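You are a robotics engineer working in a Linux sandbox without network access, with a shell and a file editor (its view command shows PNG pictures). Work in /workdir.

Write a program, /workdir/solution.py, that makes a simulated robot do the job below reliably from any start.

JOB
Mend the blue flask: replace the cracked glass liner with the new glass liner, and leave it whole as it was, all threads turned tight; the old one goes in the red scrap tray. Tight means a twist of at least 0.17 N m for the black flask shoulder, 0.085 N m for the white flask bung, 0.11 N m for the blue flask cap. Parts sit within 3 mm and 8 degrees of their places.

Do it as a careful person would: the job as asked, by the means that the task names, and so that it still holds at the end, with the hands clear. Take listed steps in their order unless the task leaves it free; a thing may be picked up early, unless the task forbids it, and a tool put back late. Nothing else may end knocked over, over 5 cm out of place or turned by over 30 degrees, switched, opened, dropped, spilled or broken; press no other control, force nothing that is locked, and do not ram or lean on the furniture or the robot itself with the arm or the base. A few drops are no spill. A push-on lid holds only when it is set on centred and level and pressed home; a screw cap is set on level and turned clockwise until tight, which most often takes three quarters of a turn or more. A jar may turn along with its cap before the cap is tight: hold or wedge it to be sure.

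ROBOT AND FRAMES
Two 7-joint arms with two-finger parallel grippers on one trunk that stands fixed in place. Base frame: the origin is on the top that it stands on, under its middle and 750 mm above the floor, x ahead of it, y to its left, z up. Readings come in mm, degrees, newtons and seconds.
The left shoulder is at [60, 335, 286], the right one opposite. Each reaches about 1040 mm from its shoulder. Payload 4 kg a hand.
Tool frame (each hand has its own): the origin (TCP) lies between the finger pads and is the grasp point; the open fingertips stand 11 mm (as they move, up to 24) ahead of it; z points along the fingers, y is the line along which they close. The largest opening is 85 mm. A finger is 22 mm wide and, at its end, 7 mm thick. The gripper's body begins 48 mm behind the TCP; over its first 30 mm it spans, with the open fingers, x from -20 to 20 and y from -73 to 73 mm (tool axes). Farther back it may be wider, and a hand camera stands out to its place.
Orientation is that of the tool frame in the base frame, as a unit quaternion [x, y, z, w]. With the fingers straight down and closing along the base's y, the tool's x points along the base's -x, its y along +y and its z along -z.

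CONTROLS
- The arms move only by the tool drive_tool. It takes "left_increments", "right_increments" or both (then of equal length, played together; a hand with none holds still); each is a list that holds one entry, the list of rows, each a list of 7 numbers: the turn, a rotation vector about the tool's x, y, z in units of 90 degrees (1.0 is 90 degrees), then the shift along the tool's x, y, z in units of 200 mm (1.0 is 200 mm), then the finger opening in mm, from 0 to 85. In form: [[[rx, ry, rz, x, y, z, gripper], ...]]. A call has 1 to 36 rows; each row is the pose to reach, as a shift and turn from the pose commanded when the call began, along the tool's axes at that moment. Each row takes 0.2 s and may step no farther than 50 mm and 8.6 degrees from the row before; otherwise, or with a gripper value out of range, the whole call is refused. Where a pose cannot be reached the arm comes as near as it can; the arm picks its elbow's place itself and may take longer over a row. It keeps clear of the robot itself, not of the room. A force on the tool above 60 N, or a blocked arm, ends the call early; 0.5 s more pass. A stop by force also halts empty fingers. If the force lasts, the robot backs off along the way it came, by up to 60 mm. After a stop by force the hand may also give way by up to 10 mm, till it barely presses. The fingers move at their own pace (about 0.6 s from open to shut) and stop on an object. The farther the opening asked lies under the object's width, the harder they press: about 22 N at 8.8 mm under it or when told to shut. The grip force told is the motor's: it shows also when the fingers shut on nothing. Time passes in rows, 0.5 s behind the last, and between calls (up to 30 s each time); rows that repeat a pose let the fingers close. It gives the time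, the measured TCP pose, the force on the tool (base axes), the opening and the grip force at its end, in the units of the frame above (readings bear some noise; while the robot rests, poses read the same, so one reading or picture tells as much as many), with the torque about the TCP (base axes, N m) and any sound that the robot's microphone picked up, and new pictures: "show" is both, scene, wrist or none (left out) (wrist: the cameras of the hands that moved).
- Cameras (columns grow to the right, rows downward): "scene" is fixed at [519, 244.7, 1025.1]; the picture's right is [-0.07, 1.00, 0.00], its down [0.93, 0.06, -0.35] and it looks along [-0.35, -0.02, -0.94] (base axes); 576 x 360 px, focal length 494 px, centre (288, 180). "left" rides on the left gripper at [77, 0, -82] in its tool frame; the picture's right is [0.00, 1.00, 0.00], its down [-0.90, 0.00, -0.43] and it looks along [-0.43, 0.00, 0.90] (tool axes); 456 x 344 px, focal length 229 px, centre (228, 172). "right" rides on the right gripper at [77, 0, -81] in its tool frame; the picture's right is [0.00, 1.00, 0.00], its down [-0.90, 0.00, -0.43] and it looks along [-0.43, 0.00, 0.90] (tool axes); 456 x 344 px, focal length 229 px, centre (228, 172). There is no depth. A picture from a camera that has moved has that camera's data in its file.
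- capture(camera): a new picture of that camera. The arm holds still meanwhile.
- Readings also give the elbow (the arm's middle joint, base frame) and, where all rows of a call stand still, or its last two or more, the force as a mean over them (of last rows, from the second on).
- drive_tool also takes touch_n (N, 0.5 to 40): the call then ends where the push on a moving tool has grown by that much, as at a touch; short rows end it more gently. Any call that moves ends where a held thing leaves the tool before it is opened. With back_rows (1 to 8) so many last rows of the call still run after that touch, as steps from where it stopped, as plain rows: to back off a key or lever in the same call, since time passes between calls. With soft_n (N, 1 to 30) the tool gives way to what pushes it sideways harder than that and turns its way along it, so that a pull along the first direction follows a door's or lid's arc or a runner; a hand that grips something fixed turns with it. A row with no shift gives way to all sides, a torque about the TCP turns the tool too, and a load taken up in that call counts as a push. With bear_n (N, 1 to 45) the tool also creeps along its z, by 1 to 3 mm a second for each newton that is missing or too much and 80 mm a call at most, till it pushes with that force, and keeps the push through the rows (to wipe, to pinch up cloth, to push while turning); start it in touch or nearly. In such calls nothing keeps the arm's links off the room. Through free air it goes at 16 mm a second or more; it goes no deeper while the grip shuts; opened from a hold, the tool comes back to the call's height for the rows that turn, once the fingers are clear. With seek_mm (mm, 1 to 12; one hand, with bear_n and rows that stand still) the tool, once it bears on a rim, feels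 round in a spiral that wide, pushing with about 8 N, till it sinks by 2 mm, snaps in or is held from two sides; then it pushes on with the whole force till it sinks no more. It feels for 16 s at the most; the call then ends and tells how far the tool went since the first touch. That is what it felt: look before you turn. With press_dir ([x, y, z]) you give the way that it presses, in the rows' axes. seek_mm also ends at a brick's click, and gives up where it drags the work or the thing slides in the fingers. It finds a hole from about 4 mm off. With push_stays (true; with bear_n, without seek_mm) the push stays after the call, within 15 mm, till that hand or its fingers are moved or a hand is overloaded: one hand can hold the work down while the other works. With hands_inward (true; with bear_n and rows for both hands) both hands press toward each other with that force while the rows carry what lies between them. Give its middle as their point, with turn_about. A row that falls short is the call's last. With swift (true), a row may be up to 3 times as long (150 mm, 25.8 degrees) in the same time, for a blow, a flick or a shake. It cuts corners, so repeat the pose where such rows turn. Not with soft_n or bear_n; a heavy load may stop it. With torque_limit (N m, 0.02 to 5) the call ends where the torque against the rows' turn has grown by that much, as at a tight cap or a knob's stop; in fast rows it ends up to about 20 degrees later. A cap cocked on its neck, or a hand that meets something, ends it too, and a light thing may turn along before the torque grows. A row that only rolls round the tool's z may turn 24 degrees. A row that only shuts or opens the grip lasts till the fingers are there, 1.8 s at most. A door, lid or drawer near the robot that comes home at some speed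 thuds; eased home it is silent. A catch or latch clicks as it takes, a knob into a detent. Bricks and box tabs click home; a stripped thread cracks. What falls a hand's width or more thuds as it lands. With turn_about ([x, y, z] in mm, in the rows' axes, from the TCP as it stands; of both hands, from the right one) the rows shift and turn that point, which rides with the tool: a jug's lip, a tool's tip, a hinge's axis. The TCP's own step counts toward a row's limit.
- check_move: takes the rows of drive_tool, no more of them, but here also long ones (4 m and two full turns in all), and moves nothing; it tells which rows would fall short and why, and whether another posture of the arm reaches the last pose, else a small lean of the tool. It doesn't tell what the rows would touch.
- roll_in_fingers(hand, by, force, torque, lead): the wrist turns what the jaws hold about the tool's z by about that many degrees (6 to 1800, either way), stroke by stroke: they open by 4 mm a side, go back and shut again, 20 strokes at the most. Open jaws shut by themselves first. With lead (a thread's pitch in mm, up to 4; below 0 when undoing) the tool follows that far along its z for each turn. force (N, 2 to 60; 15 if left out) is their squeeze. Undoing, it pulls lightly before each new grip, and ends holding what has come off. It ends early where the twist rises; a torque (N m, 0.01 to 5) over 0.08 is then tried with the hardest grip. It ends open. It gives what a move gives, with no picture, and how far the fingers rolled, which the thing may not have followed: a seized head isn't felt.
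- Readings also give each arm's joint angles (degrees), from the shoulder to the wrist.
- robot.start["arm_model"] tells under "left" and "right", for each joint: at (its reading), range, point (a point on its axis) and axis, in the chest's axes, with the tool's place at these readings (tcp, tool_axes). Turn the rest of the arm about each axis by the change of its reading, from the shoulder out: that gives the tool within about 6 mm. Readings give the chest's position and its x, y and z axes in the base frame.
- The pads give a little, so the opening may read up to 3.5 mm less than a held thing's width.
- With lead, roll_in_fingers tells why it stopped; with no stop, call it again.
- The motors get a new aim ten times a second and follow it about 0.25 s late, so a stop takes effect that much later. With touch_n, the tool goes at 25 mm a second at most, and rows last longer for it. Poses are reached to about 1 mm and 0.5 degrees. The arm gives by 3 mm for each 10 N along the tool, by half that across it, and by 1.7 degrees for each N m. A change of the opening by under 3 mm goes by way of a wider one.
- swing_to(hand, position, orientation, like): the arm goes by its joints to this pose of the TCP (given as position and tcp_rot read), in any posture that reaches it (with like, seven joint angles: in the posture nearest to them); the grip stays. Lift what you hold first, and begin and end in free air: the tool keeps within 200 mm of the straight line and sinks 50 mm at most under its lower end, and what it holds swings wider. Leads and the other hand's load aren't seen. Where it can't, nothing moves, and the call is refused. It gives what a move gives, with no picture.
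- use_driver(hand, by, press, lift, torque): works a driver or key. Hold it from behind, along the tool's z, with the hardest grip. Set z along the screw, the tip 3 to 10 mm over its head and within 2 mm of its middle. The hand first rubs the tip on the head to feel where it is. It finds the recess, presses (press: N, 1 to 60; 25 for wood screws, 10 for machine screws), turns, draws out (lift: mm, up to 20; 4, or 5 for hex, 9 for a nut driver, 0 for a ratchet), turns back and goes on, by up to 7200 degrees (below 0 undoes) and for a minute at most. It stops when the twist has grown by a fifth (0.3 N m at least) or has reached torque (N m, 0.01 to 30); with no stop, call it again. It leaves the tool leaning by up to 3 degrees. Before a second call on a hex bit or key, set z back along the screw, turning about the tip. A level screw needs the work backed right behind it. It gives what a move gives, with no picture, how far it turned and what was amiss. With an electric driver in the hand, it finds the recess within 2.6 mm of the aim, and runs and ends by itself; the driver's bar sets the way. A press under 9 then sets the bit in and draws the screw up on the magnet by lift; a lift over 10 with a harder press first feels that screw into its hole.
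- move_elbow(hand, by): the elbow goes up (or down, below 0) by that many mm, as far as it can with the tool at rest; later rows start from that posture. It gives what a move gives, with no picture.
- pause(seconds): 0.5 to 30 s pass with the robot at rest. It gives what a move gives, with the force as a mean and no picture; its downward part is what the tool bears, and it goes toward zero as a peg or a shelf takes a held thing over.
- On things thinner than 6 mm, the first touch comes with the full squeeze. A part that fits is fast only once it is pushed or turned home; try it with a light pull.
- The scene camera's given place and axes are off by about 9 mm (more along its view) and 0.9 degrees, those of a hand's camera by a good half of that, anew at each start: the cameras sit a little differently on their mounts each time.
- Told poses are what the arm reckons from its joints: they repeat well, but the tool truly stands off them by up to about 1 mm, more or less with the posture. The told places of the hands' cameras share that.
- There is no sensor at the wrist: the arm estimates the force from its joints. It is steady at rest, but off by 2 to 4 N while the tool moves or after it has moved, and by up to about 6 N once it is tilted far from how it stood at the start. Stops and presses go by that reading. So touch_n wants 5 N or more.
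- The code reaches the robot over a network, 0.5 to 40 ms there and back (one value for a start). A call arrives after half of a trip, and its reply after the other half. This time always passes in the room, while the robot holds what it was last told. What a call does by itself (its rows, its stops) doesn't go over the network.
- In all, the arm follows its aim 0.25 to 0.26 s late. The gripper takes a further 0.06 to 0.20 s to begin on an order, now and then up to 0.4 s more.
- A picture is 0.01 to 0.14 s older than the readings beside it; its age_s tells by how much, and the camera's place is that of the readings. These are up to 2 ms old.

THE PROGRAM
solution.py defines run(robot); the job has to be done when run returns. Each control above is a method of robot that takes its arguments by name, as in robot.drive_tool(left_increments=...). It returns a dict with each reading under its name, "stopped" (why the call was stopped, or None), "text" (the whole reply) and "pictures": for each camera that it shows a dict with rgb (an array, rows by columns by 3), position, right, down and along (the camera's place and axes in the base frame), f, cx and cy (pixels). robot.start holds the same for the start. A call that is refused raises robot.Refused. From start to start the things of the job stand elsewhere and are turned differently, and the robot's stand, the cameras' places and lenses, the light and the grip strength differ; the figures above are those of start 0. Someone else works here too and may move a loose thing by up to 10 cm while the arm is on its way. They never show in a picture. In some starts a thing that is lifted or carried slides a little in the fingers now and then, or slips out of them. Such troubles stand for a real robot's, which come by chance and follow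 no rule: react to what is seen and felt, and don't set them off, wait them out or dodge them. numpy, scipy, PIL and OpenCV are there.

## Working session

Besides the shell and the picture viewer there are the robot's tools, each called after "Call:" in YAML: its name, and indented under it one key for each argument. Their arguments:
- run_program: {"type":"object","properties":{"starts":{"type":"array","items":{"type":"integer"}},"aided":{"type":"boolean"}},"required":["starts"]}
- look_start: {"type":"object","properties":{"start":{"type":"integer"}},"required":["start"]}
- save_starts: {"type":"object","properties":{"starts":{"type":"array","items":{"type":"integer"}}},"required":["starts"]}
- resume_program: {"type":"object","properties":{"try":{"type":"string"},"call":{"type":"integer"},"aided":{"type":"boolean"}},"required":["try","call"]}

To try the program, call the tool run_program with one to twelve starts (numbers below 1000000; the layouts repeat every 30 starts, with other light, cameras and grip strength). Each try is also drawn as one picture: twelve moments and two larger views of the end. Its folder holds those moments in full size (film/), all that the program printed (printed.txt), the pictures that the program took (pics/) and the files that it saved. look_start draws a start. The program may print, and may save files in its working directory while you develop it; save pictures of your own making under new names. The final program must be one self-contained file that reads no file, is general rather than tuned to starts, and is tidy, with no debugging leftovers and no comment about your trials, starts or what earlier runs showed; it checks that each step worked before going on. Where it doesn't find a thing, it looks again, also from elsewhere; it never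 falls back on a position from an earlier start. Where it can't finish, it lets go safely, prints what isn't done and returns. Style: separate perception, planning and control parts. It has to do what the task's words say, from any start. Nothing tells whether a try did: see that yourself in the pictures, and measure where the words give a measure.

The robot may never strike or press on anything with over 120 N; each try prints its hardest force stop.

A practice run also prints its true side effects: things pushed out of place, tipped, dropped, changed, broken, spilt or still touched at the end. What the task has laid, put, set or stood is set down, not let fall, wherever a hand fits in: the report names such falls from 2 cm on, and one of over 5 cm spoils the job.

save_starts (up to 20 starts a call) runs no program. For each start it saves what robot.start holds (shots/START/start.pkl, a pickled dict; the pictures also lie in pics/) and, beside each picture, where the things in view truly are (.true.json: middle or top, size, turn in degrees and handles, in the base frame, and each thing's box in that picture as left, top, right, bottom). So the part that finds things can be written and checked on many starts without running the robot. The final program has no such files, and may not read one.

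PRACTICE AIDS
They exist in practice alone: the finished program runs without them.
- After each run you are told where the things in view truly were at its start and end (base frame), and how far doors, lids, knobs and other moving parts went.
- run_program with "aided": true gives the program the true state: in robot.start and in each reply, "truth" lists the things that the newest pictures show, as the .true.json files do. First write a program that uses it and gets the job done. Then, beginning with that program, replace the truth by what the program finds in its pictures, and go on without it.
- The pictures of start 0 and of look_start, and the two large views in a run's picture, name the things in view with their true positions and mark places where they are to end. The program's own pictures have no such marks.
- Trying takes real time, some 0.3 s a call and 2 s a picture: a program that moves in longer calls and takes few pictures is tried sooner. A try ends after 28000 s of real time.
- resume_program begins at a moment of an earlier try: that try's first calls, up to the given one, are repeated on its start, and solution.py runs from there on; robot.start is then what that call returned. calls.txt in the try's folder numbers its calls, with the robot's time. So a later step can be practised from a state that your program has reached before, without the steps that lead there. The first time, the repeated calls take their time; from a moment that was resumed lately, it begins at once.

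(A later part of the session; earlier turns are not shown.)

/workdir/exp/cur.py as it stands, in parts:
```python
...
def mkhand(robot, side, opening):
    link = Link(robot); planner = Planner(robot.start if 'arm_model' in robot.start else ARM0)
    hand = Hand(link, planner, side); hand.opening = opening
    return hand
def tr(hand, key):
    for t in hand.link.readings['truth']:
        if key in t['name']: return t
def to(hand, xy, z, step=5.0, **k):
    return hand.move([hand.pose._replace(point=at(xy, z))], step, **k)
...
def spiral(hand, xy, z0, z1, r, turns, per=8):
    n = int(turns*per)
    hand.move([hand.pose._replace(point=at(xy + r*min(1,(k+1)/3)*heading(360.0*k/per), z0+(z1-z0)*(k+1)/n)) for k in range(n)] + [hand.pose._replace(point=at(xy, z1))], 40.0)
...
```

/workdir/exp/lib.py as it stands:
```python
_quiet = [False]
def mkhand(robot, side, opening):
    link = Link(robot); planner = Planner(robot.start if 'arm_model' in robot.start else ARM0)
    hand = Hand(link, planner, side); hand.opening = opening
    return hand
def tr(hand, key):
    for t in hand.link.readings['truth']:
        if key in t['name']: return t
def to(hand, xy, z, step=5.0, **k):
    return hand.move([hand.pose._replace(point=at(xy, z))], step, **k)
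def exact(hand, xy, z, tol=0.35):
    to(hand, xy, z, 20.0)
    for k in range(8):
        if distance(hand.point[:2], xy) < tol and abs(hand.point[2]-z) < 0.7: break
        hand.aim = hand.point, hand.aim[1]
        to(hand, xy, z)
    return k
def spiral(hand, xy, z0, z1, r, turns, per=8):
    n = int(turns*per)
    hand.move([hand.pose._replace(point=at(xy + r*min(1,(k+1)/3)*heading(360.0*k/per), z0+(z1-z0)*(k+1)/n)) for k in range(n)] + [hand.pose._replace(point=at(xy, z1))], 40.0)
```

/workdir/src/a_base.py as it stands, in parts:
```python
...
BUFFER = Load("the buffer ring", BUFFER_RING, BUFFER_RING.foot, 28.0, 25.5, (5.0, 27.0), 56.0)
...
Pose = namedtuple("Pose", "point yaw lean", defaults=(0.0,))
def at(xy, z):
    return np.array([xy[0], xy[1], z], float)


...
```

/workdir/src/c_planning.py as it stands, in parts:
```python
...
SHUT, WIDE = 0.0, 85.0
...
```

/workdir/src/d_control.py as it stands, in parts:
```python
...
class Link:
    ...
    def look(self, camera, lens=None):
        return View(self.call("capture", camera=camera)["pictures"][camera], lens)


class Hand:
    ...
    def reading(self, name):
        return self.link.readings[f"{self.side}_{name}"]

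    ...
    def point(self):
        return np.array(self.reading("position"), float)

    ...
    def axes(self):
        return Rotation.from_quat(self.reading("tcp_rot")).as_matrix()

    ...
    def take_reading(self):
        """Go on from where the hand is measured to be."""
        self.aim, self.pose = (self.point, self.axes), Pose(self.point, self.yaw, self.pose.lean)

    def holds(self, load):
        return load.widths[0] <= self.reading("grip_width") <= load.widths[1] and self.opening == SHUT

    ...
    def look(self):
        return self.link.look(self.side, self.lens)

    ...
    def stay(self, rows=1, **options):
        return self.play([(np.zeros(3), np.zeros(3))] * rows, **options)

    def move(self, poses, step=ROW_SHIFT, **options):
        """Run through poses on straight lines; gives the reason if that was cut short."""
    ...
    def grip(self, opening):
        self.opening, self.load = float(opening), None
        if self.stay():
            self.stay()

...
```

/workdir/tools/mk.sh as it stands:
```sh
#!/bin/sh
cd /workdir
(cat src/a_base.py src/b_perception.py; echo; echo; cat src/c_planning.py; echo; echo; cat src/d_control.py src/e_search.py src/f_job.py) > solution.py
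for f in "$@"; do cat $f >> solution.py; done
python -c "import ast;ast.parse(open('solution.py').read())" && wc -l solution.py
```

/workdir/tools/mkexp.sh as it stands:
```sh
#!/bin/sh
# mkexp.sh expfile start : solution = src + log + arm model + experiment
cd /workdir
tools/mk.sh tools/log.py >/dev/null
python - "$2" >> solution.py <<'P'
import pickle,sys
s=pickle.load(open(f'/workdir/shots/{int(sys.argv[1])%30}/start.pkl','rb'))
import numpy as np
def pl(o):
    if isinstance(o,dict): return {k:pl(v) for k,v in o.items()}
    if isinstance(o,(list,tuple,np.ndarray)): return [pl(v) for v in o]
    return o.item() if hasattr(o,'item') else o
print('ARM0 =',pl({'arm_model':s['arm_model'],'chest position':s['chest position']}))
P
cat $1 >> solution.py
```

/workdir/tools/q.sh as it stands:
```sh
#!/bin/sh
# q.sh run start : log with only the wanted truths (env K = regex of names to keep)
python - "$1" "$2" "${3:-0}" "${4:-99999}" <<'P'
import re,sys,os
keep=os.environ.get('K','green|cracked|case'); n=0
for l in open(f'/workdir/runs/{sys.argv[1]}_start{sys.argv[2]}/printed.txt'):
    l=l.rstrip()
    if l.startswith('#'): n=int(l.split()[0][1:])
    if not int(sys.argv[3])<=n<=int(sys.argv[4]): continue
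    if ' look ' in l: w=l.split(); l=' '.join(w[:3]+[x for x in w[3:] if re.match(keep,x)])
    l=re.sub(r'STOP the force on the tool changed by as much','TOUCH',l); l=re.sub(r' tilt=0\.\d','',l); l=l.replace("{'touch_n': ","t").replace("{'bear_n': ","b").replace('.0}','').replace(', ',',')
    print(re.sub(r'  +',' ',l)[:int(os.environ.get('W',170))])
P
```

```bash
cd /workdir && cat > exp/e5.py <<'E'
def run(robot):
    hand = mkhand(robot, 'left', 56.0)
    xy = hand.pose.point[:2] + (-0.3, 1.5)
    for o in (35, 36, 37, 38, 38.5, 39, 39.5):
        to(hand, xy, 22.5); hand.grip(o)
        w, f = hand.reading('grip_width'), hand.reading('grasp_force')
        to(hand, xy, 34.0); hand.stay(5); hand.look()
        g = tr(hand, 'green'); print('RESULT', o, w, f, hand.reading('grip_width'), g['centre'], g['tilt'], g['size'])
        if g['centre'][2] > 8: to(hand, xy, 23.5)
        hand.grip(56.0)
E
cat exp/lib.py exp/e5.py > exp/cur.py; tools/mkexp.sh exp/cur.py 8
```

```text
(no output)
```

Call:
resume_program:
  try: "035_start8"
  call: 140
  aided: true

```text
start 8: the program ran to its end; ended at 312 s after 43 calls; force stops 0; side effects: none; picture: runs/040_start8/film.png
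truly, at the start (base frame, mm): new glass liner middle [58.0, 685.0, 75.0], turned 60.0 degrees; black flask shoulder middle [175.0, 650.0, 146.0], turned 90.0 degrees; blue flask cap middle [175.0, 650.0, 171.0], turned 90.0 degrees; scrap tray top [270.0, 355.0, 4.0], turned 115.0 degrees; address label middle [144.0, 120.0, 75.0], turned 90.0 degrees; brown mailer right inner wall middle [233.0, -19.0, 2.0], turned to 0.0 degrees (shut 90.0, open 0.0); brown mailer right front ear middle [329.0, -107.0, 2.0], turned to -0.0 degrees (shut 90.0, open 0.0); brown mailer right wall top middle [233.0, -57.0, 2.0], turned to 0.0 degrees (shut 90.0, open 0.0); brown mailer right outer wall middle [233.0, -96.0, 2.0], turned to 0.0 degrees (shut 90.0, open 0.0); label feeder middle [104.0, 120.0, 38.0], turned 90.0 degrees; blue flask case middle [175.0, 650.0, 69.0], turned 90.0 degrees; brown mailer front wall middle [330.0, -230.0, 2.0], turned to 0.0 degrees (shut 90.0, open 0.0); flask leaflet middle [-104.0, 533.0, 133.0], turned 89.0 degrees; brown mailer right back ear middle [137.0, -107.0, 2.0], turned to 0.0 degrees (shut 90.0, open 0.0); brown mailer middle [233.0, -230.0, 2.0], turned 90.0 degrees
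truly, at the end (base frame, mm): new glass liner middle [175.0, 649.0, 91.0], turned 160.0 degrees; green buffer ring middle [215.0, 819.0, 5.0], turned 161.0 degrees; yellow centring ring middle [288.0, 580.0, 5.0], turned -28.0 degrees; orange lip seal middle [288.0, 580.0, 16.0], turned -28.0 degrees; black flask shoulder middle [273.0, 734.0, 26.0], turned 51.0 degrees; blue flask cap middle [273.0, 734.0, 51.0], turned 51.0 degrees; cracked glass liner middle [266.0, 359.0, 79.0], turned 3.0 degrees; scrap tray top [270.0, 355.0, 4.0], turned 115.0 degrees; blue flask case middle [175.0, 649.0, 69.0], turned 104.0 degrees; flask leaflet middle [-104.0, 533.0, 133.0], turned 89.0 degrees; red stopper box middle [215.0, -570.0, 14.0], turned 174.0 degrees
truly, parts that move: brown mailer right inner wall turns from 90 (shut) to 0 (open) degrees: 0 at the start, 0 to 0 on the way, 0 at the end; brown mailer right front ear turns from 90 (shut) to 0 (open) degrees: -0 at the start, -0 to -0 on the way, -0 at the end; brown mailer right wall top turns from 90 (shut) to 0 (open) degrees: 0 at the start, 0 to 0 on the way, 0 at the end; brown mailer right outer wall turns from 90 (shut) to 0 (open) degrees: 0 at the start, 0 to 0 on the way, 0 at the end; brown mailer front wall turns from 90 (shut) to 0 (open) degrees: 0 at the start, 0 to 0 on the way, 0 at the end; brown mailer right back ear turns from 90 (shut) to 0 (open) degrees: 0 at the start, 0 to 0 on the way, 0 at the end
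t0 orange:[288,580,16]y-28t0 shoulder:[273,734,26]y51t0 cap:[273,734,51]y51t0 cracked:[266,359,79]y3t0 case:[175,649,69]y104t0
RESULT 38 38.4 0.7 38.0 [216.0, 819.0, 5.0] 0 [40.0, 40.0, 9.0]
#24 [294.3] l n=1  p=[216.3, 818.1, 34.4] yaw=-58 tilt=0.3 F=[-1.1, 0.8, 0.5] w=56.1  
#25 [295.4] l n=3  p=[216.1, 817.3, 22.8] yaw=-58 tilt=0.3 F=[-1.4, 0.5, 1.6] w=56.1  
#26 [296.5] l n=1  p=[216.4, 817.7, 22.9] yaw=-58 tilt=0.3 F=[-0.5, 1.7, 1.3] w=39.3  
#27 [297.6] l n=3  p=[216.4, 818.4, 34.0] yaw=-58 tilt=0.3 F=[-2.5, 0.9, 0.1] w=39.7  
#28 [299.1] l n=5  p=[216.0, 817.8, 34.2] yaw=-58 tilt=0.3 F=[-2.2, 0.7, 1.7] w=38.9  
#29 look left new:[175,649,91]y160t0 green:[215,818,5]y159t0 yellow:[288,580,5]y-28t0 orange:[288,580,16]y-28t0 shoulder:[273,734,26]y51t0 cap:[273,734,51]y51t0 cracked:[266,359,79]y3t0 case:[175,649,69]y104t0
RESULT 38.5 39.3 0.5 38.9 [215.0, 818.0, 5.0] 0 [40.0, 40.0, 9.0]
#30 [300.3] l n=1  p=[216.0, 817.8, 34.2] yaw=-58 tilt=0.3 F=[-2.2, 0.8, 1.5] w=56.1  
#31 [301.4] l n=3  p=[216.5, 818.4, 22.8] yaw=-58 tilt=0.3 F=[-0.4, 1.1, 3.2] w=56.1  
#32 [302.3] l n=1  p=[216.4, 818.1, 22.6] yaw=-58 tilt=0.3 F=[-1.5, 1.7, 2.8] w=39.7  
#33 [303.4] l n=3  p=[216.4, 818.4, 34.8] yaw=-58 tilt=0.3 F=[-2.0, 2.9, 1.4] w=39.7  
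#34 [304.9] l n=5  p=[216.3, 818.3, 34.5] yaw=-58 tilt=0.2 F=[-2.2, 2.0, 1.4] w=39.7  
#35 look left new:[175,649,91]y160t0 green:[216,819,14]y160t0 yellow:[288,580,5]y-28t0 orange:[288,580,16]y-28t0 shoulder:[273,734,26]y51t0 cap:[273,734,51]y51t0 cracked:[266,359,79]y3t0 case:[175,649,69]y104t0
RESULT 39 39.7 1.2 39.7 [216.0, 819.0, 14.0] 0 [40.0, 40.0, 9.0]
#36 [306.2] l n=3  p=[216.4, 817.8, 23.9] yaw=-58 tilt=0.3 F=[0.3, 1.6, 3.2] w=39.3  
#37 [307.1] l n=1  p=[216.3, 817.6, 23.6] yaw=-58 tilt=0.3 F=[-0.7, 0.9, 2.5] w=56.5  
#38 [307.8] l n=1  p=[216.2, 817.5, 22.6] yaw=-58 tilt=0.3 F=[-1.6, 1.1, 2.5] w=56.5  
#39 [308.8] l n=1  p=[216.2, 817.5, 22.6] yaw=-58 tilt=0.3 F=[-1.2, 1.2, 2.3] w=39.9  
#40 [309.9] l n=3  p=[216.2, 817.5, 34.4] yaw=-58 tilt=0.3 F=[-0.8, 2.4, -0.5] w=39.7  
#41 [311.4] l n=5  p=[216.2, 817.5, 34.1] yaw=-58 tilt=0.3 F=[-1.0, 1.7, -0.4] w=39.3  
#42 look left new:[175,649,91]y160t0 green:[215,819,5]y161t0 yellow:[288,580,5]y-28t0 orange:[288,580,16]y-28t0 shoulder:[273,734,26]y51t0 cap:[273,734,51]y51t0 cracked:[266,359,79]y3t0 case:[175,649,69]y104t0
RESULT 39.5 39.9 0.6 39.3 [215.0, 819.0, 5.0] 0 [40.0, 40.0, 9.0]
#43 [312.3] l n=1  p=[216.2, 817.4, 34.1] yaw=-58 tilt=0.3 F=[-0.1, 1.8, -0.8] w=56.5
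```

```bash
cd /workdir && grep RESULT runs/040_start8/printed.txt; P=runs/040_start8/pics; python - <<'E'
from PIL import Image
import glob
fs=sorted(glob.glob('/workdir/runs/040_start8/pics/*_left.png'))+sorted(glob.glob('/workdir/runs/039_start8/pics/*_left.png'))[:1]
ims=[Image.open(f).crop((168,150,288,270)).resize((480,480),Image.BICUBIC) for f in fs]
M=Image.new('RGB',(480*4,960))
for i,im in enumerate(ims[:8]): M.paste(im,((i%4)*480,(i//4)*480))
M.save('/workdir/view/m.png')
E
```

```text
RESULT 35 34.0 1.1 34.9 [216.0, 817.0, 5.0] 0 [40.0, 40.0, 9.0]
RESULT 36 36.3 0.7 35.9 [216.0, 818.0, 5.0] 0 [40.0, 40.0, 9.0]
RESULT 37 37.6 0.4 37.2 [216.0, 818.0, 5.0] 0 [40.0, 40.0, 9.0]
RESULT 38 38.4 0.7 38.0 [216.0, 819.0, 5.0] 0 [40.0, 40.0, 9.0]
RESULT 38.5 39.3 0.5 38.9 [215.0, 818.0, 5.0] 0 [40.0, 40.0, 9.0]
RESULT 39 39.7 1.2 39.7 [216.0, 819.0, 14.0] 0 [40.0, 40.0, 9.0]
RESULT 39.5 39.9 0.6 39.3 [215.0, 819.0, 5.0] 0 [40.0, 40.0, 9.0]
```

View /workdir/view/m.png

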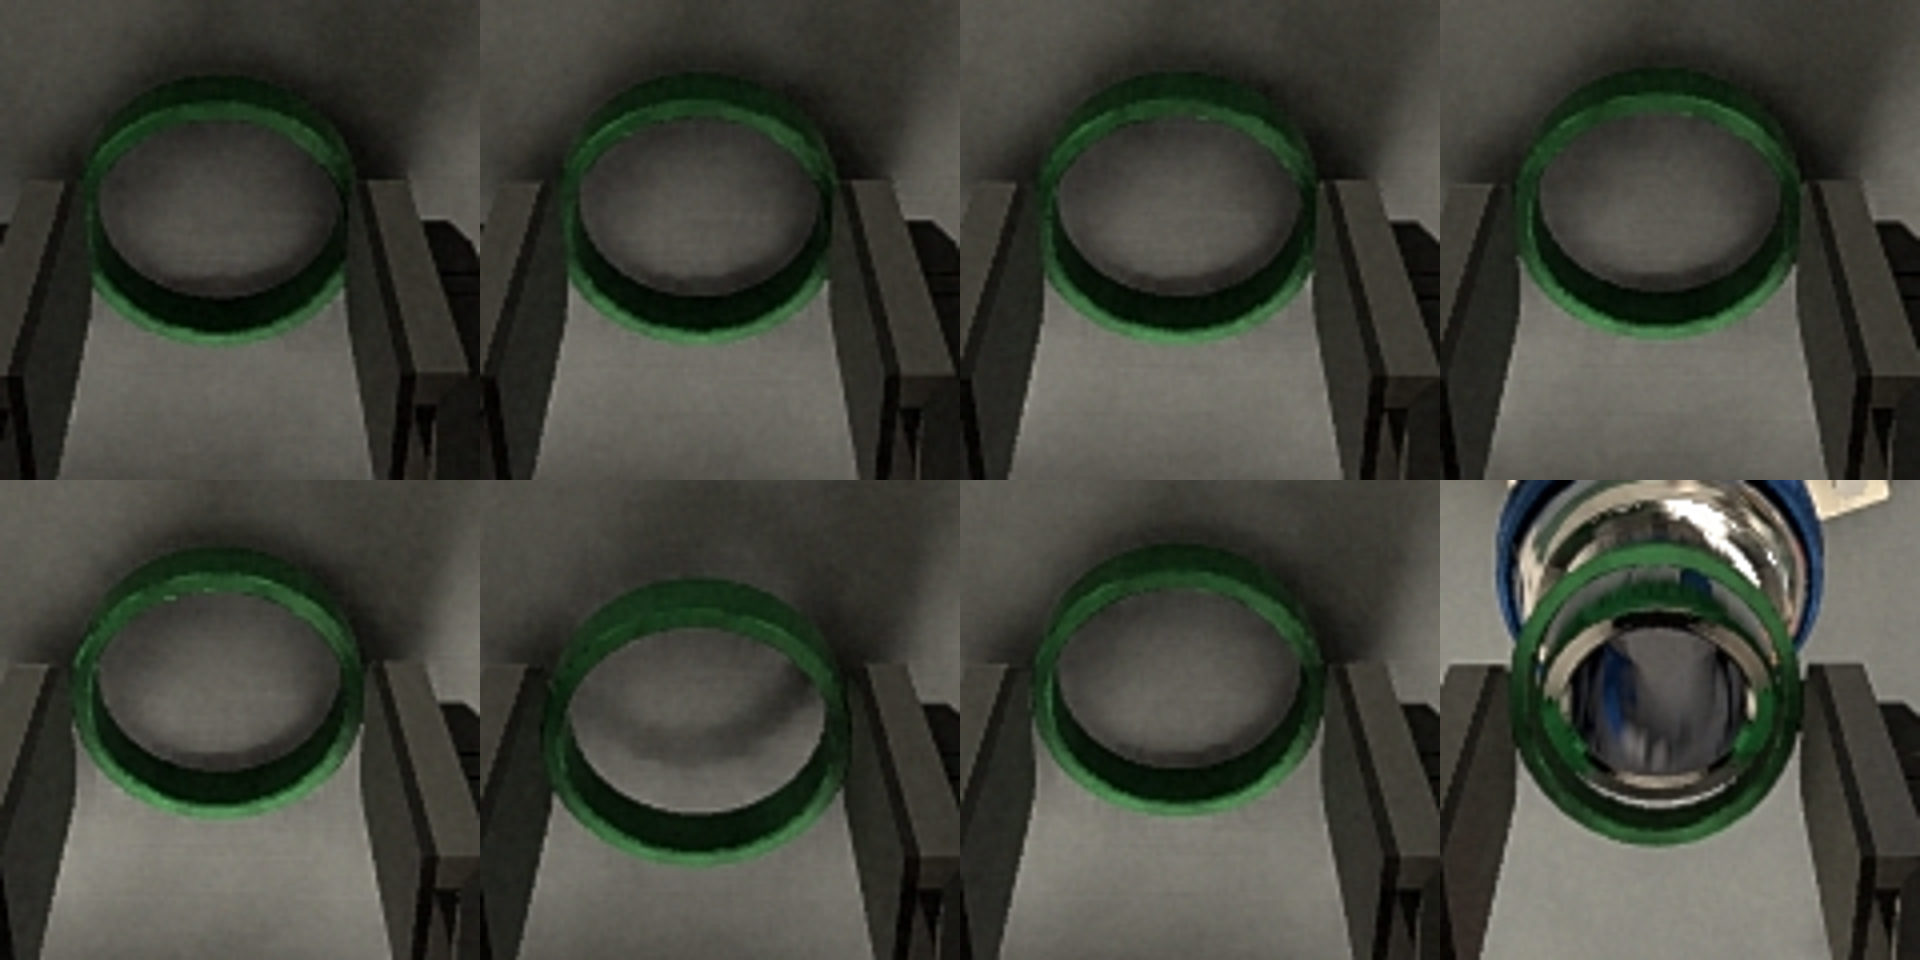

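```bash
cd /workdir && cat > exp/e6.py <<'E'
def run(robot):
    hand = mkhand(robot, 'left', 56.0)
    park = hand.pose; axis = np.array([175.0, 649.3]); ring = np.array([216.0, 818.0]); OFF = 16.8
    for mode, dx, dy in [('spiral',0,0),('spiral',1.5,0),('spiral',0,1.5),('spiral',0,-1.5),('seek',0,0),('seek',-1.5,0),('seek',0,2),('seek',0,-2),('spiral',-2,2)]:
        to(hand, park.point[:2], 45.0, 20.0); hand.grip(22.0); hand.look(); ring = np.array(tr(hand,'green')['centre'][:2])
        Y = hand.axes[:2, 1]
        to(hand, ring + OFF*Y, 45.0, 20.0); to(hand, ring + OFF*Y, 28.5, touch_n=7.0); hand.grip(SHUT); hand.look()
        hand.move([Pose(at(hand.pose.point, 215.0), park.yaw), Pose(at(axis, 215.0), -110.0)])
        X, Y = hand.axes[:2, 0], hand.axes[:2, 1]
        xy = axis + dx*X + (dy+OFF)*Y
        to(hand, xy, 197.0, 20.0); hand.look(); g, l = tr(hand, 'green'), tr(hand, 'new')
        if mode == 'spiral': spiral(hand, xy, 195.0, 191.0, 2.0, 4)
        else:
            hand.stay(7, bear_n=6.0, seek_mm=4.0); hand.take_reading(); print(hand.link.readings['text'][:300])
        hand.look(); g2 = tr(hand, 'green')
        hand.grip(16.0); to(hand, hand.pose.point[:2], 205.0, 20.0); hand.look()
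        print('RESULT', mode, dx, dy, 'held', g['centre'], g['tilt'], l['centre'], 'spiral', g2['centre'], g2['tilt'], '->', tr(hand, 'green')['centre'], tr(hand, 'green')['tilt'])
        if tr(hand, 'green')['centre'][2] > 150: break
        hand.grip(46.0); to(hand, axis, 205.0, 20.0)
        to(hand, axis, 159.5, touch_n=7.0)
        hand.grip(34.5); to(hand, axis, 178.0, 10.0); hand.move([hand.pose._replace(point=at(axis, 191.0))]*2); hand.grip(SHUT)
        if not hand.holds(BUFFER): print('RESULT not held'); break
        hand.move([Pose(at(axis, 215.0), -110.0), Pose(at(park.point, 215.0), park.yaw), Pose(at(park.point, 40.0), park.yaw)])
        to(hand, park.point[:2], 28.0); hand.grip(50.0)
E
cat exp/lib.py exp/e6.py > exp/cur.py; tools/mkexp.sh exp/cur.py 8
```

```text
(no output)
```

Call:
resume_program:
  try: "035_start8"
  call: 140
  aided: true

```text
start 8: the program ran to its end; ended at 289 s after 15 calls; force stops 0; side effects: none; picture: runs/041_start8/film.png
truly, at the start (base frame, mm): new glass liner middle [58.0, 685.0, 75.0], turned 60.0 degrees; black flask shoulder middle [175.0, 650.0, 146.0], turned 90.0 degrees; blue flask cap middle [175.0, 650.0, 171.0], turned 90.0 degrees; scrap tray top [270.0, 355.0, 4.0], turned 115.0 degrees; address label middle [144.0, 120.0, 75.0], turned 90.0 degrees; brown mailer right inner wall middle [233.0, -19.0, 2.0], turned to 0.0 degrees (shut 90.0, open 0.0); brown mailer right front ear middle [329.0, -107.0, 2.0], turned to -0.0 degrees (shut 90.0, open 0.0); brown mailer right wall top middle [233.0, -57.0, 2.0], turned to 0.0 degrees (shut 90.0, open 0.0); brown mailer right outer wall middle [233.0, -96.0, 2.0], turned to 0.0 degrees (shut 90.0, open 0.0); label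 feeder middle [104.0, 120.0, 38.0], turned 90.0 degrees; blue flask case middle [175.0, 650.0, 69.0], turned 90.0 degrees; brown mailer front wall middle [330.0, -230.0, 2.0], turned to 0.0 degrees (shut 90.0, open 0.0); flask leaflet middle [-104.0, 533.0, 133.0], turned 89.0 degrees; brown mailer right back ear middle [137.0, -107.0, 2.0], turned to 0.0 degrees (shut 90.0, open 0.0); brown mailer middle [233.0, -230.0, 2.0], turned 90.0 degrees
truly, at the end (base frame, mm): new glass liner middle [175.0, 649.0, 91.0], turned 159.0 degrees; green buffer ring middle [175.0, 650.0, 160.0], turned 100.0 degrees; yellow centring ring middle [288.0, 580.0, 5.0], turned -28.0 degrees; orange lip seal middle [288.0, 580.0, 16.0], turned -28.0 degrees; black flask shoulder middle [273.0, 734.0, 26.0], turned 51.0 degrees; blue flask cap middle [273.0, 734.0, 51.0], turned 51.0 degrees; cracked glass liner middle [266.0, 359.0, 79.0], turned 3.0 degrees; scrap tray top [270.0, 355.0, 4.0], turned 115.0 degrees; blue flask case middle [175.0, 649.0, 69.0], turned 103.0 degrees; flask leaflet middle [-104.0, 533.0, 133.0], turned 89.0 degrees; red scrap tray middle [270.0, 355.0, 18.0], turned 115.0 degrees; red stopper box middle [215.0, -570.0, 14.0], turned 174.0 degrees
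truly, parts that move: brown mailer right inner wall turns from 90 (shut) to 0 (open) degrees: 0 at the start, 0 to 0 on the way, 0 at the end; brown mailer right front ear turns from 90 (shut) to 0 (open) degrees: -0 at the start, -0 to -0 on the way, -0 at the end; brown mailer right wall top turns from 90 (shut) to 0 (open) degrees: 0 at the start, 0 to 0 on the way, 0 at the end; brown mailer right outer wall turns from 90 (shut) to 0 (open) degrees: 0 at the start, 0 to 0 on the way, 0 at the end; brown mailer front wall turns from 90 (shut) to 0 (open) degrees: 0 at the start, 0 to 0 on the way, 0 at the end; brown mailer right back ear turns from 90 (shut) to 0 (open) degrees: 0 at the start, 0 to 0 on the way, 0 at the end
#1 [271.3] l n=1  p=[216.3, 816.2, 45.5] yaw=-58 tilt=0.3 F=[-1.6, 1.5, 0.0] w=56.5  
#2 [272.4] l n=1  p=[216.4, 816.4, 45.6] yaw=-58 tilt=0.2 F=[-0.7, 1.4, 0.7] w=22.5  
#3 look left new:[175,649,91]y160t0 green:[216,818,5]y158t0 yellow:[288,580,5]y-28t0 orange:[288,580,16]y-28t0 shoulder:[273,734,26]y51t0 cap:[273,734,51]y51t0 cracked:[266,359,79]y3t0 case:[175,649,69]y104t0
#4 [273.1] l n=1  p=[230.0, 827.1, 44.6] yaw=-58 tilt=0.0 F=[-1.5, 0.4, 1.3] w=22.5  
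#5 [274.5] l n=4 {'touch_n': 7.0} p=[229.9, 826.9, 28.8] yaw=-58 tilt=0.1 F=[-0.7, 1.4, 1.7] w=22.5  
#6 [275.4] l n=1  p=[229.8, 826.9, 28.8] yaw=-58 tilt=0.1 F=[-0.5, 1.2, 1.1] w=6.1  
#7 look left new:[175,649,91]y160t0 green:[215,818,5]y155t0 yellow:[288,580,5]y-28t0 orange:[288,580,16]y-28t0 shoulder:[273,734,26]y51t0 cap:[273,734,51]y51t0 cracked:[266,359,79]y3t0 case:[175,649,69]y104t0
#8 [278.3] l n=12  p=[176.0, 649.7, 215.7] yaw=-110 tilt=0.3 F=[-0.9, 1.2, 1.3] w=6.1  
#9 [279.2] l n=2  p=[191.6, 643.6, 197.5] yaw=-110 tilt=0.3 F=[-2.0, 2.8, 0.1] w=6.1  
#10 look left new:[175,649,91]y160t0 green:[175,649,174]y103t1 yellow:[288,580,5]y-28t0 orange:[288,580,16]y-28t0 shoulder:[273,734,26]y51t0 cap:[273,734,51]y51t0 cracked:[266,359,79]y3t0 case:[175,649,69]y104t0 tray:[270,355,18]y115t0
#11 [286.4] l n=33  p=[191.9, 645.0, 194.4] yaw=-110 tilt=0.2 F=[-3.0, 1.4, 8.1] w=6.1  
#12 look left new:[176,649,91]y159t1 green:[175,651,171]y103t1 yellow:[288,580,5]y-28t0 orange:[288,580,16]y-28t0 shoulder:[273,734,26]y51t0 cap:[273,734,51]y51t0 cracked:[266,359,79]y3t0 case:[176,649,69]y103t1 tray:[270,355,18]y115t0
#13 [287.8] l n=1  p=[191.8, 644.8, 193.9] yaw=-110 tilt=0.2 F=[-1.2, 1.8, 1.2] w=16.0  
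#14 [288.6] l n=1  p=[191.7, 643.9, 205.4] yaw=-110 tilt=0.3 F=[-0.9, 1.4, 0.2] w=16.0  
#15 look left new:[175,649,91]y159t0 green:[175,650,160]y100t15 yellow:[288,580,5]y-28t0 orange:[288,580,16]y-28t0 shoulder:[273,734,26]y51t0 cap:[273,734,51]y51t0 cracked:[266,359,79]y3t0 case:[175,649,69]y103t0 tray:[270,355,18]y115t0
RESULT spiral 0 0 held [175.0, 649.0, 174.0] 1 [175.0, 649.0, 91.0] spiral [175.0, 651.0, 171.0] 1 -> [175.0, 650.0, 160.0] 15
```

```bash
cd /workdir && grep RESULT runs/041_start8/printed.txt; K='green|new' tools/q.sh 041 8 0 16
```

```text
RESULT spiral 0 0 held [175.0, 649.0, 174.0] 1 [175.0, 649.0, 91.0] spiral [175.0, 651.0, 171.0] 1 -> [175.0, 650.0, 160.0] 15
#1 [271.3] l n=1 p=[216.3,816.2,45.5] yaw=-58 F=[-1.6,1.5,0.0] w=56.5
#2 [272.4] l n=1 p=[216.4,816.4,45.6] yaw=-58 F=[-0.7,1.4,0.7] w=22.5
#3 look left new:[175,649,91]y160t0 green:[216,818,5]y158t0
#4 [273.1] l n=1 p=[230.0,827.1,44.6] yaw=-58 F=[-1.5,0.4,1.3] w=22.5
#5 [274.5] l n=4 t7 p=[229.9,826.9,28.8] yaw=-58 F=[-0.7,1.4,1.7] w=22.5
#6 [275.4] l n=1 p=[229.8,826.9,28.8] yaw=-58 F=[-0.5,1.2,1.1] w=6.1
#7 look left new:[175,649,91]y160t0 green:[215,818,5]y155t0
#8 [278.3] l n=12 p=[176.0,649.7,215.7] yaw=-110 F=[-0.9,1.2,1.3] w=6.1
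#9 [279.2] l n=2 p=[191.6,643.6,197.5] yaw=-110 F=[-2.0,2.8,0.1] w=6.1
#10 look left new:[175,649,91]y160t0 green:[175,649,174]y103t1
#11 [286.4] l n=33 p=[191.9,645.0,194.4] yaw=-110 F=[-3.0,1.4,8.1] w=6.1
#12 look left new:[176,649,91]y159t1 green:[175,651,171]y103t1
#13 [287.8] l n=1 p=[191.8,644.8,193.9] yaw=-110 F=[-1.2,1.8,1.2] w=16.0
#14 [288.6] l n=1 p=[191.7,643.9,205.4] yaw=-110 F=[-0.9,1.4,0.2] w=16.0
#15 look left new:[175,649,91]y159t0 green:[175,650,160]y100t15
RESULT spiral 0 0 held [175.0,649.0,174.0] 1 [175.0,649.0,91.0] spiral [175.0,651.0,171.0] 1 -> [175.0,650.0,160.0] 15
```

```bash
cd /workdir && sed -n '148,152p' runs/041_start8/calls.txt; cat > exp/e7.py <<'E'
def run(robot):
    hand = mkhand(robot, 'left', SHUT)
    X, Y = hand.axes[:2, 0], hand.axes[:2, 1]
    base = hand.point[:2]
    for dx, dy in [(0,0),(.7,0),(-.7,0),(0,.7),(0,-.7),(1.3,0),(-1.3,0),(0,1.3),(0,-1.3),(1,1),(-1,1),(1,-1),(-1,-1),(0,0)]:
        xy = base + dx*X + dy*Y
        to(hand, xy, 196.5); p = hand.point
        s = to(hand, xy, 190.5, 1.5, touch_n=5.0); q = hand.point
        print('RESULT hop', dx, dy, np.round([(p[:2]-base)@X, (p[:2]-base)@Y],1), np.round([(q[:2]-base)@X, (q[:2]-base)@Y],1), q[2], bool(s), hand.reading('wrist_force'), hand.reading('wrist_torque'))
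        to(hand, hand.point[:2], 196.5)
    hand.look()
    for dx, dy in [(1.5,0),(-1.5,0),(0,2),(0,-2),(2,2),(-2.5,-1)]:
        xy = base + dx*X + dy*Y
        to(hand, xy, 195.0)
        hand.stay(7, bear_n=6.0, seek_mm=4.0); hand.take_reading(); q = hand.point
        hand.look(); g = tr(hand, 'green')
        print('RESULT seek', dx, dy, np.round([(q[:2]-base)@X, (q[:2]-base)@Y],1), q[2], g['centre'], g['tilt'], tr(hand,'new')['centre'])
        to(hand, hand.point[:2], 197.0)
E
cat exp/lib.py exp/e7.py > exp/cur.py; tools/mkexp.sh exp/cur.py 8
```

```text
148 278.3 s drive_tool
149 279.2 s drive_tool
150 279.2 s capture
151 286.4 s drive_tool
152 286.4 s capture
```

Call:
resume_program:
  try: "041_start8"
  call: 149
  aided: true

```text
start 8: the program ran to its end; ended at 435 s after 67 calls; force stops 0; side effects: fl buffer is still touched; picture: runs/042_start8/film.png
truly, at the start (base frame, mm): new glass liner middle [58.0, 685.0, 75.0], turned 60.0 degrees; black flask shoulder middle [175.0, 650.0, 146.0], turned 90.0 degrees; blue flask cap middle [175.0, 650.0, 171.0], turned 90.0 degrees; scrap tray top [270.0, 355.0, 4.0], turned 115.0 degrees; address label middle [144.0, 120.0, 75.0], turned 90.0 degrees; brown mailer right inner wall middle [233.0, -19.0, 2.0], turned to 0.0 degrees (shut 90.0, open 0.0); brown mailer right front ear middle [329.0, -107.0, 2.0], turned to -0.0 degrees (shut 90.0, open 0.0); brown mailer right wall top middle [233.0, -57.0, 2.0], turned to 0.0 degrees (shut 90.0, open 0.0); brown mailer right outer wall middle [233.0, -96.0, 2.0], turned to 0.0 degrees (shut 90.0, open 0.0); label feeder middle [104.0, 120.0, 38.0], turned 90.0 degrees; blue flask case middle [175.0, 650.0, 69.0],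 turned 90.0 degrees; brown mailer front wall middle [330.0, -230.0, 2.0], turned to 0.0 degrees (shut 90.0, open 0.0); flask leaflet middle [-104.0, 533.0, 133.0], turned 89.0 degrees; brown mailer right back ear middle [137.0, -107.0, 2.0], turned to 0.0 degrees (shut 90.0, open 0.0); brown mailer middle [233.0, -230.0, 2.0], turned 90.0 degrees
truly, at the end (base frame, mm): new glass liner middle [175.0, 650.0, 91.0], turned 164.0 degrees; green buffer ring middle [176.0, 643.0, 173.0], turned 107.0 degrees; yellow centring ring middle [288.0, 580.0, 5.0], turned -28.0 degrees; orange lip seal middle [288.0, 580.0, 16.0], turned -28.0 degrees; black flask shoulder middle [273.0, 734.0, 26.0], turned 51.0 degrees; blue flask cap middle [273.0, 734.0, 51.0], turned 51.0 degrees; cracked glass liner middle [266.0, 359.0, 79.0], turned 3.0 degrees; scrap tray top [270.0, 355.0, 4.0], turned 115.0 degrees; blue flask case middle [175.0, 650.0, 69.0], turned 106.0 degrees; flask leaflet middle [-104.0, 533.0, 133.0], turned 89.0 degrees; red scrap tray middle [270.0, 355.0, 18.0], turned 115.0 degrees; red stopper box middle [215.0, -570.0, 14.0], turned 174.0 degrees
truly, parts that move: brown mailer right inner wall turns from 90 (shut) to 0 (open) degrees: 0 at the start, 0 to 0 on the way, 0 at the end; brown mailer right front ear turns from 90 (shut) to 0 (open) degrees: -0 at the start, -0 to -0 on the way, -0 at the end; brown mailer right wall top turns from 90 (shut) to 0 (open) degrees: 0 at the start, 0 to 0 on the way, 0 at the end; brown mailer right outer wall turns from 90 (shut) to 0 (open) degrees: 0 at the start, 0 to 0 on the way, 0 at the end; brown mailer front wall turns from 90 (shut) to 0 (open) degrees: 0 at the start, 0 to 0 on the way, 0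 at the end; brown mailer right back ear turns from 90 (shut) to 0 (open) degrees: 0 at the start, 0 to 0 on the way, 0 at the end
t=0.3 F=[-0.4, 2.6, 6.4] w=6.1  the left tool went since the first touch: [0.5, 0.2, -0.1]
#54 look left new:[175,650,91]y162t0 green:[178,648,169]y105t8 yellow:[288,580,5]y-28t0 orange:[288,580,16]y-28t0 shoulder:[273,734,26]y51t0 cap:[273,734,51]y51t0 cracked:[266,359,79]y3t0 case:[175,650,69]y105t0 tray:[270,355,18]y115t0
RESULT seek 0 2 [0.5 2.7] 189.7 [178.0, 648.0, 169.0] 8 [175.0, 650.0, 91.0]
#55 [377.8] l n=2  p=[194.0, 642.3, 194.2] yaw=-109 tilt=0.3 F=[-1.7, 2.0, 0.6] w=6.1  
#56 [378.7] l n=2  p=[190.1, 643.1, 192.7] yaw=-109 tilt=0.3 F=[-0.2, 0.4, 1.7] w=6.1  
#57 [395.8] l n=7 {'bear_n': 6.0, 'seek_mm': 4.0} p=[192.5, 643.9, 190.0] yaw=-108 tilt=0.5 F=[-2.5, 2.9, 6.9] w=6.1  the left tool went since the first touch: [2.3, -0.3, -2.3]
#58 look left new:[175,650,91]y163t1 green:[175,649,168]y106t7 yellow:[288,580,5]y-28t0 orange:[288,580,16]y-28t0 shoulder:[273,734,26]y51t0 cap:[273,734,51]y51t0 cracked:[266,359,79]y3t0 case:[175,650,69]y105t0 tray:[270,355,18]y115t0
RESULT seek 0 -2 [0.6 0.4] 190.0 [175.0, 649.0, 168.0] 7 [175.0, 650.0, 91.0]
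#59 [396.8] l n=2  p=[192.3, 642.3, 194.3] yaw=-108 tilt=0.2 F=[-0.7, 1.3, -0.3] w=6.1  
#60 [397.5] l n=1  p=[194.8, 644.3, 192.7] yaw=-108 tilt=0.2 F=[-2.5, 1.0, 1.1] w=6.1  
#61 [414.8] l n=7 {'bear_n': 6.0, 'seek_mm': 4.0} p=[194.8, 644.4, 189.5] yaw=-108 tilt=0.0 F=[-0.3, 1.0, 8.0] w=6.1  the left tool went since the first touch: [-0.3, -0.1, 0.0]
#62 look left new:[175,651,91]y163t0 green:[178,650,169]y105t8 yellow:[288,580,5]y-28t0 orange:[288,580,16]y-28t0 shoulder:[273,734,26]y51t0 cap:[273,734,51]y51t0 cracked:[266,359,79]y3t0 case:[175,651,69]y105t0 tray:[270,355,18]y115t0
RESULT seek 2 2 [1.8 2.4] 189.5 [178.0, 650.0, 169.0] 8 [175.0, 651.0, 91.0]
#63 [415.7] l n=2  p=[193.6, 643.5, 194.3] yaw=-107 tilt=0.5 F=[-0.6, 2.9, -0.6] w=6.1  
#64 [416.6] l n=2  p=[189.2, 641.5, 193.5] yaw=-107 tilt=0.5 F=[1.6, 1.6, 1.4] w=6.1  
#65 [433.6] l n=7 {'bear_n': 6.0, 'seek_mm': 4.0} p=[192.6, 640.2, 190.2] yaw=-106 tilt=0.6 F=[0.0, 4.1, 5.4] w=6.1  the left tool went since the first touch: [2.9, -1.6, -2.8]
#66 look left new:[175,648,92]y165t2 green:[176,645,169]y107t7 yellow:[288,580,5]y-28t0 orange:[288,580,16]y-28t0 shoulder:[273,734,26]y51t0 cap:[273,734,51]y51t0 cracked:[266,359,79]y3t0 case:[175,649,70]y106t1 tray:[270,355,18]y115t0
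RESULT seek -2.5 -1 [-2.9  1.8] 190.2 [176.0, 645.0, 169.0] 7 [175.0, 648.0, 92.0]
#67 [434.5] l n=2  p=[193.3, 639.1, 194.6] yaw=-106 tilt=0.5 F=[-2.0, 1.3, 0.2] w=6.1
```

```bash
cd /workdir && grep RESULT runs/042_start8/printed.txt; grep seek_mm runs/042_start8/printed.txt
```

```text
RESULT hop 0 0 [-0.1 -0.3] [ 0.9 -0.1] 192.3 True [-1.5, 1.5, 2.6] [-0.23, -0.19, 0.18]
RESULT hop 0.7 0 [ 0.5 -0.7] [ 1.1 -0.5] 192.5 True [-2.1, 0.8, 2.5] [-0.18, -0.29, 0.08]
RESULT hop -0.7 0 [-1.7 -0. ] [-1.7 -0. ] 190.5 False [-1.2, 2.4, 2.5] [-0.41, 0.0, 0.23]
RESULT hop 0 0.7 [-1.   1.3] [-0.7  0.7] 191.2 False [-1.2, 2.9, 3.5] [-0.43, 0.07, 0.12]
RESULT hop 0 -0.7 [-1.  -0.2] [-0.6 -0.2] 190.2 False [-2.8, 0.4, 2.1] [-0.14, -0.27, 0.08]
RESULT hop 1.3 0 [ 0.1 -0. ] [0.9 0.1] 191.9 False [-1.1, 1.8, 4.0] [-0.41, -0.17, 0.15]
RESULT hop -1.3 0 [-2.4  0.3] [-1.9  0.1] 191.9 True [-1.6, 1.9, 3.2] [-0.15, -0.14, 0.01]
RESULT hop 0 1.3 [-0.   0.8] [0.4 1.4] 191.7 True [-0.9, 1.6, 2.9] [-0.24, -0.12, 0.06]
RESULT hop 0 -1.3 [-0.7 -1.3] [-0.4 -1.4] 190.7 False [-1.0, 2.0, 3.2] [-0.4, 0.03, 0.14]
RESULT hop 1 1 [0.8 1.3] [0.4 0.9] 191.1 False [-1.3, 1.3, 5.1] [-0.42, -0.12, 0.0]
RESULT hop -1 1 [-1.4  0.6] [-1.5  0.3] 191.4 False [-1.4, 0.8, 3.8] [-0.08, -0.12, 0.04]
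RESULT hop 1 -1 [ 0.5 -1.2] [ 0.7 -1.5] 190.2 False [-1.3, 0.8, 1.9] [-0.04, -0.16, 0.03]
RESULT hop -1 -1 [-1.3 -0.7] [-2.  -1.1] 190.4 False [0.1, 1.3, 3.5] [-0.06, 0.08, 0.0]
RESULT hop 0 0 [-0.8 -0.9] [-0.8 -0.1] 190.4 False [-0.6, 0.8, 2.7] [-0.13, 0.0, 0.16]
RESULT seek 1.5 0 [1.4 0. ] 189.7 [176.0, 651.0, 168.0] 6 [174.0, 650.0, 91.0]
RESULT seek -1.5 0 [-0.6  1.4] 189.7 [176.0, 648.0, 169.0] 8 [175.0, 650.0, 91.0]
RESULT seek 0 2 [0.5 2.7] 189.7 [178.0, 648.0, 169.0] 8 [175.0, 650.0, 91.0]
RESULT seek 0 -2 [0.6 0.4] 190.0 [175.0, 649.0, 168.0] 7 [175.0, 650.0, 91.0]
RESULT seek 2 2 [1.8 2.4] 189.5 [178.0, 650.0, 169.0] 8 [175.0, 651.0, 91.0]
RESULT seek -2.5 -1 [-2.9  1.8] 190.2 [176.0, 645.0, 169.0] 7 [175.0, 648.0, 92.0]
#45 [339.1] l n=7 {'bear_n': 6.0, 'seek_mm': 4.0} p=[192.4, 644.8, 189.7] yaw=-110 tilt=0.2 F=[0.5, 2.0, 5.3] w=6.1  the left tool went since the first touch: [0.1, 0.0, -2.1]
#49 [357.9] l n=7 {'bear_n': 6.0, 'seek_mm': 4.0} p=[193.0, 642.5, 189.7] yaw=-110 tilt=0.6 F=[-1.9, 2.5, 5.0] w=6.1  the left tool went since the first touch: [0.9, 0.3, -1.6]
#53 [376.9] l n=7 {'bear_n': 6.0, 'seek_mm': 4.0} p=[194.6, 643.0, 189.7] yaw=-108 tilt=0.3 F=[-0.4, 2.6, 6.4] w=6.1  the left tool went since the first touch: [0.5, 0.2, -0.1]
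#57 [395.8] l n=7 {'bear_n': 6.0, 'seek_mm': 4.0} p=[192.5, 643.9, 190.0] yaw=-108 tilt=0.5 F=[-2.5, 2.9, 6.9] w=6.1  the left tool went since the first touch: [2.3, -0.3, -2.3]
#61 [414.8] l n=7 {'bear_n': 6.0, 'seek_mm': 4.0} p=[194.8, 644.4, 189.5] yaw=-108 tilt=0.0 F=[-0.3, 1.0, 8.0] w=6.1  the left tool went since the first touch: [-0.3, -0.1, 0.0]
#65 [433.6] l n=7 {'bear_n': 6.0, 'seek_mm': 4.0} p=[192.6, 640.2, 190.2] yaw=-106 tilt=0.6 F=[0.0, 4.1, 5.4] w=6.1  the left tool went since the first touch: [2.9, -1.6, -2.8]
```

```bash
cd /workdir && cat >> exp/lib.py <<'E'
PARK = Pose(np.array([216.5, 817.0, 25.0]), -58.0); OFF = 16.8
def green_off(hand, axis):
    hand.grip(46.0); to(hand, axis, 205.0, 20.0)
    to(hand, axis, 159.5, touch_n=7.0)
    hand.grip(34.5); to(hand, axis, 178.0, 10.0); hand.move([hand.pose._replace(point=at(axis, 191.0))]*2); hand.grip(SHUT)
    if not hand.holds(BUFFER): print('RESULT not held'); return False
    hand.move([Pose(at(axis, 215.0), -110.0), Pose(at(PARK.point, 215.0), PARK.yaw), Pose(at(PARK.point, 40.0), PARK.yaw)])
    to(hand, PARK.point[:2], 28.0); hand.grip(50.0)
    return True
def green_wall(hand, axis, z=28.5):
    to(hand, PARK.point[:2], 45.0, 20.0); hand.grip(22.0); hand.look(); ring = np.array(tr(hand,'green')['centre'][:2])
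    Y = hand.axes[:2, 1]
    to(hand, ring + OFF*Y, 45.0, 20.0); to(hand, ring + OFF*Y, z, touch_n=7.0); hand.grip(SHUT)
    hand.move([Pose(at(hand.pose.point, 215.0), PARK.yaw), Pose(at(axis, 215.0), -110.0)])
E
cat > exp/e8.py <<'E'
def run(robot):
    hand = mkhand(robot, 'left', SHUT); axis = np.array([175.2, 649.2])
    X, Y = hand.axes[:2, 0], hand.axes[:2, 1]
    for dx, dy in [(0,0),(1.2,0),(-1.2,0),(0,1.5),(0,-1.5),(1.5,1.5),(-1.5,-1.5),(2.2,0),(-2.2,0)]:
        xy = axis + dx*X + (dy+OFF)*Y
        P = lambda x, y, z: hand.pose._replace(point=at(xy + x*X + y*Y, z))
        to(hand, xy + 3*Y, 197.0, 20.0)
        hand.move([P(0,3,190.7)], 2.0); f0 = hand.reading('wrist_force'); hand.look(); g1 = tr(hand, 'green')
        hand.move([P(0,1.5,190.7), P(0,0,190.7), P(1,-1,190.7), P(-1,-1.5,190.7), P(1,-2,190.7), P(-1,-2.5,190.7), P(0,-3,190.7), P(0,-3,190.7)], 2.0); f1 = hand.reading('wrist_force')
        hand.look(); g2, l2 = tr(hand, 'green'), tr(hand, 'new')
        hand.grip(16.0); to(hand, hand.pose.point[:2], 205.0, 20.0); hand.look(); g3 = tr(hand, 'green')
        print('RESULT', dx, dy, 'dip', g1['centre'], g1['tilt'], f0, 'push', g2['centre'], g2['tilt'], l2['centre'], l2['tilt'], f1, '->', g3['centre'], g3['tilt'])
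        if g3['centre'][2] > 150: break
        axis = np.array(tr(hand, 'new')['centre'][:2])
        if not green_off(hand, axis): break
        axis = np.array(tr(hand, 'new')['centre'][:2])
        green_wall(hand, axis); hand.look(); axis = np.array(tr(hand, 'new')['centre'][:2])
E
cat exp/lib.py exp/e8.py > exp/cur.py; tools/mkexp.sh exp/cur.py 8
```

```text
(no output)
```

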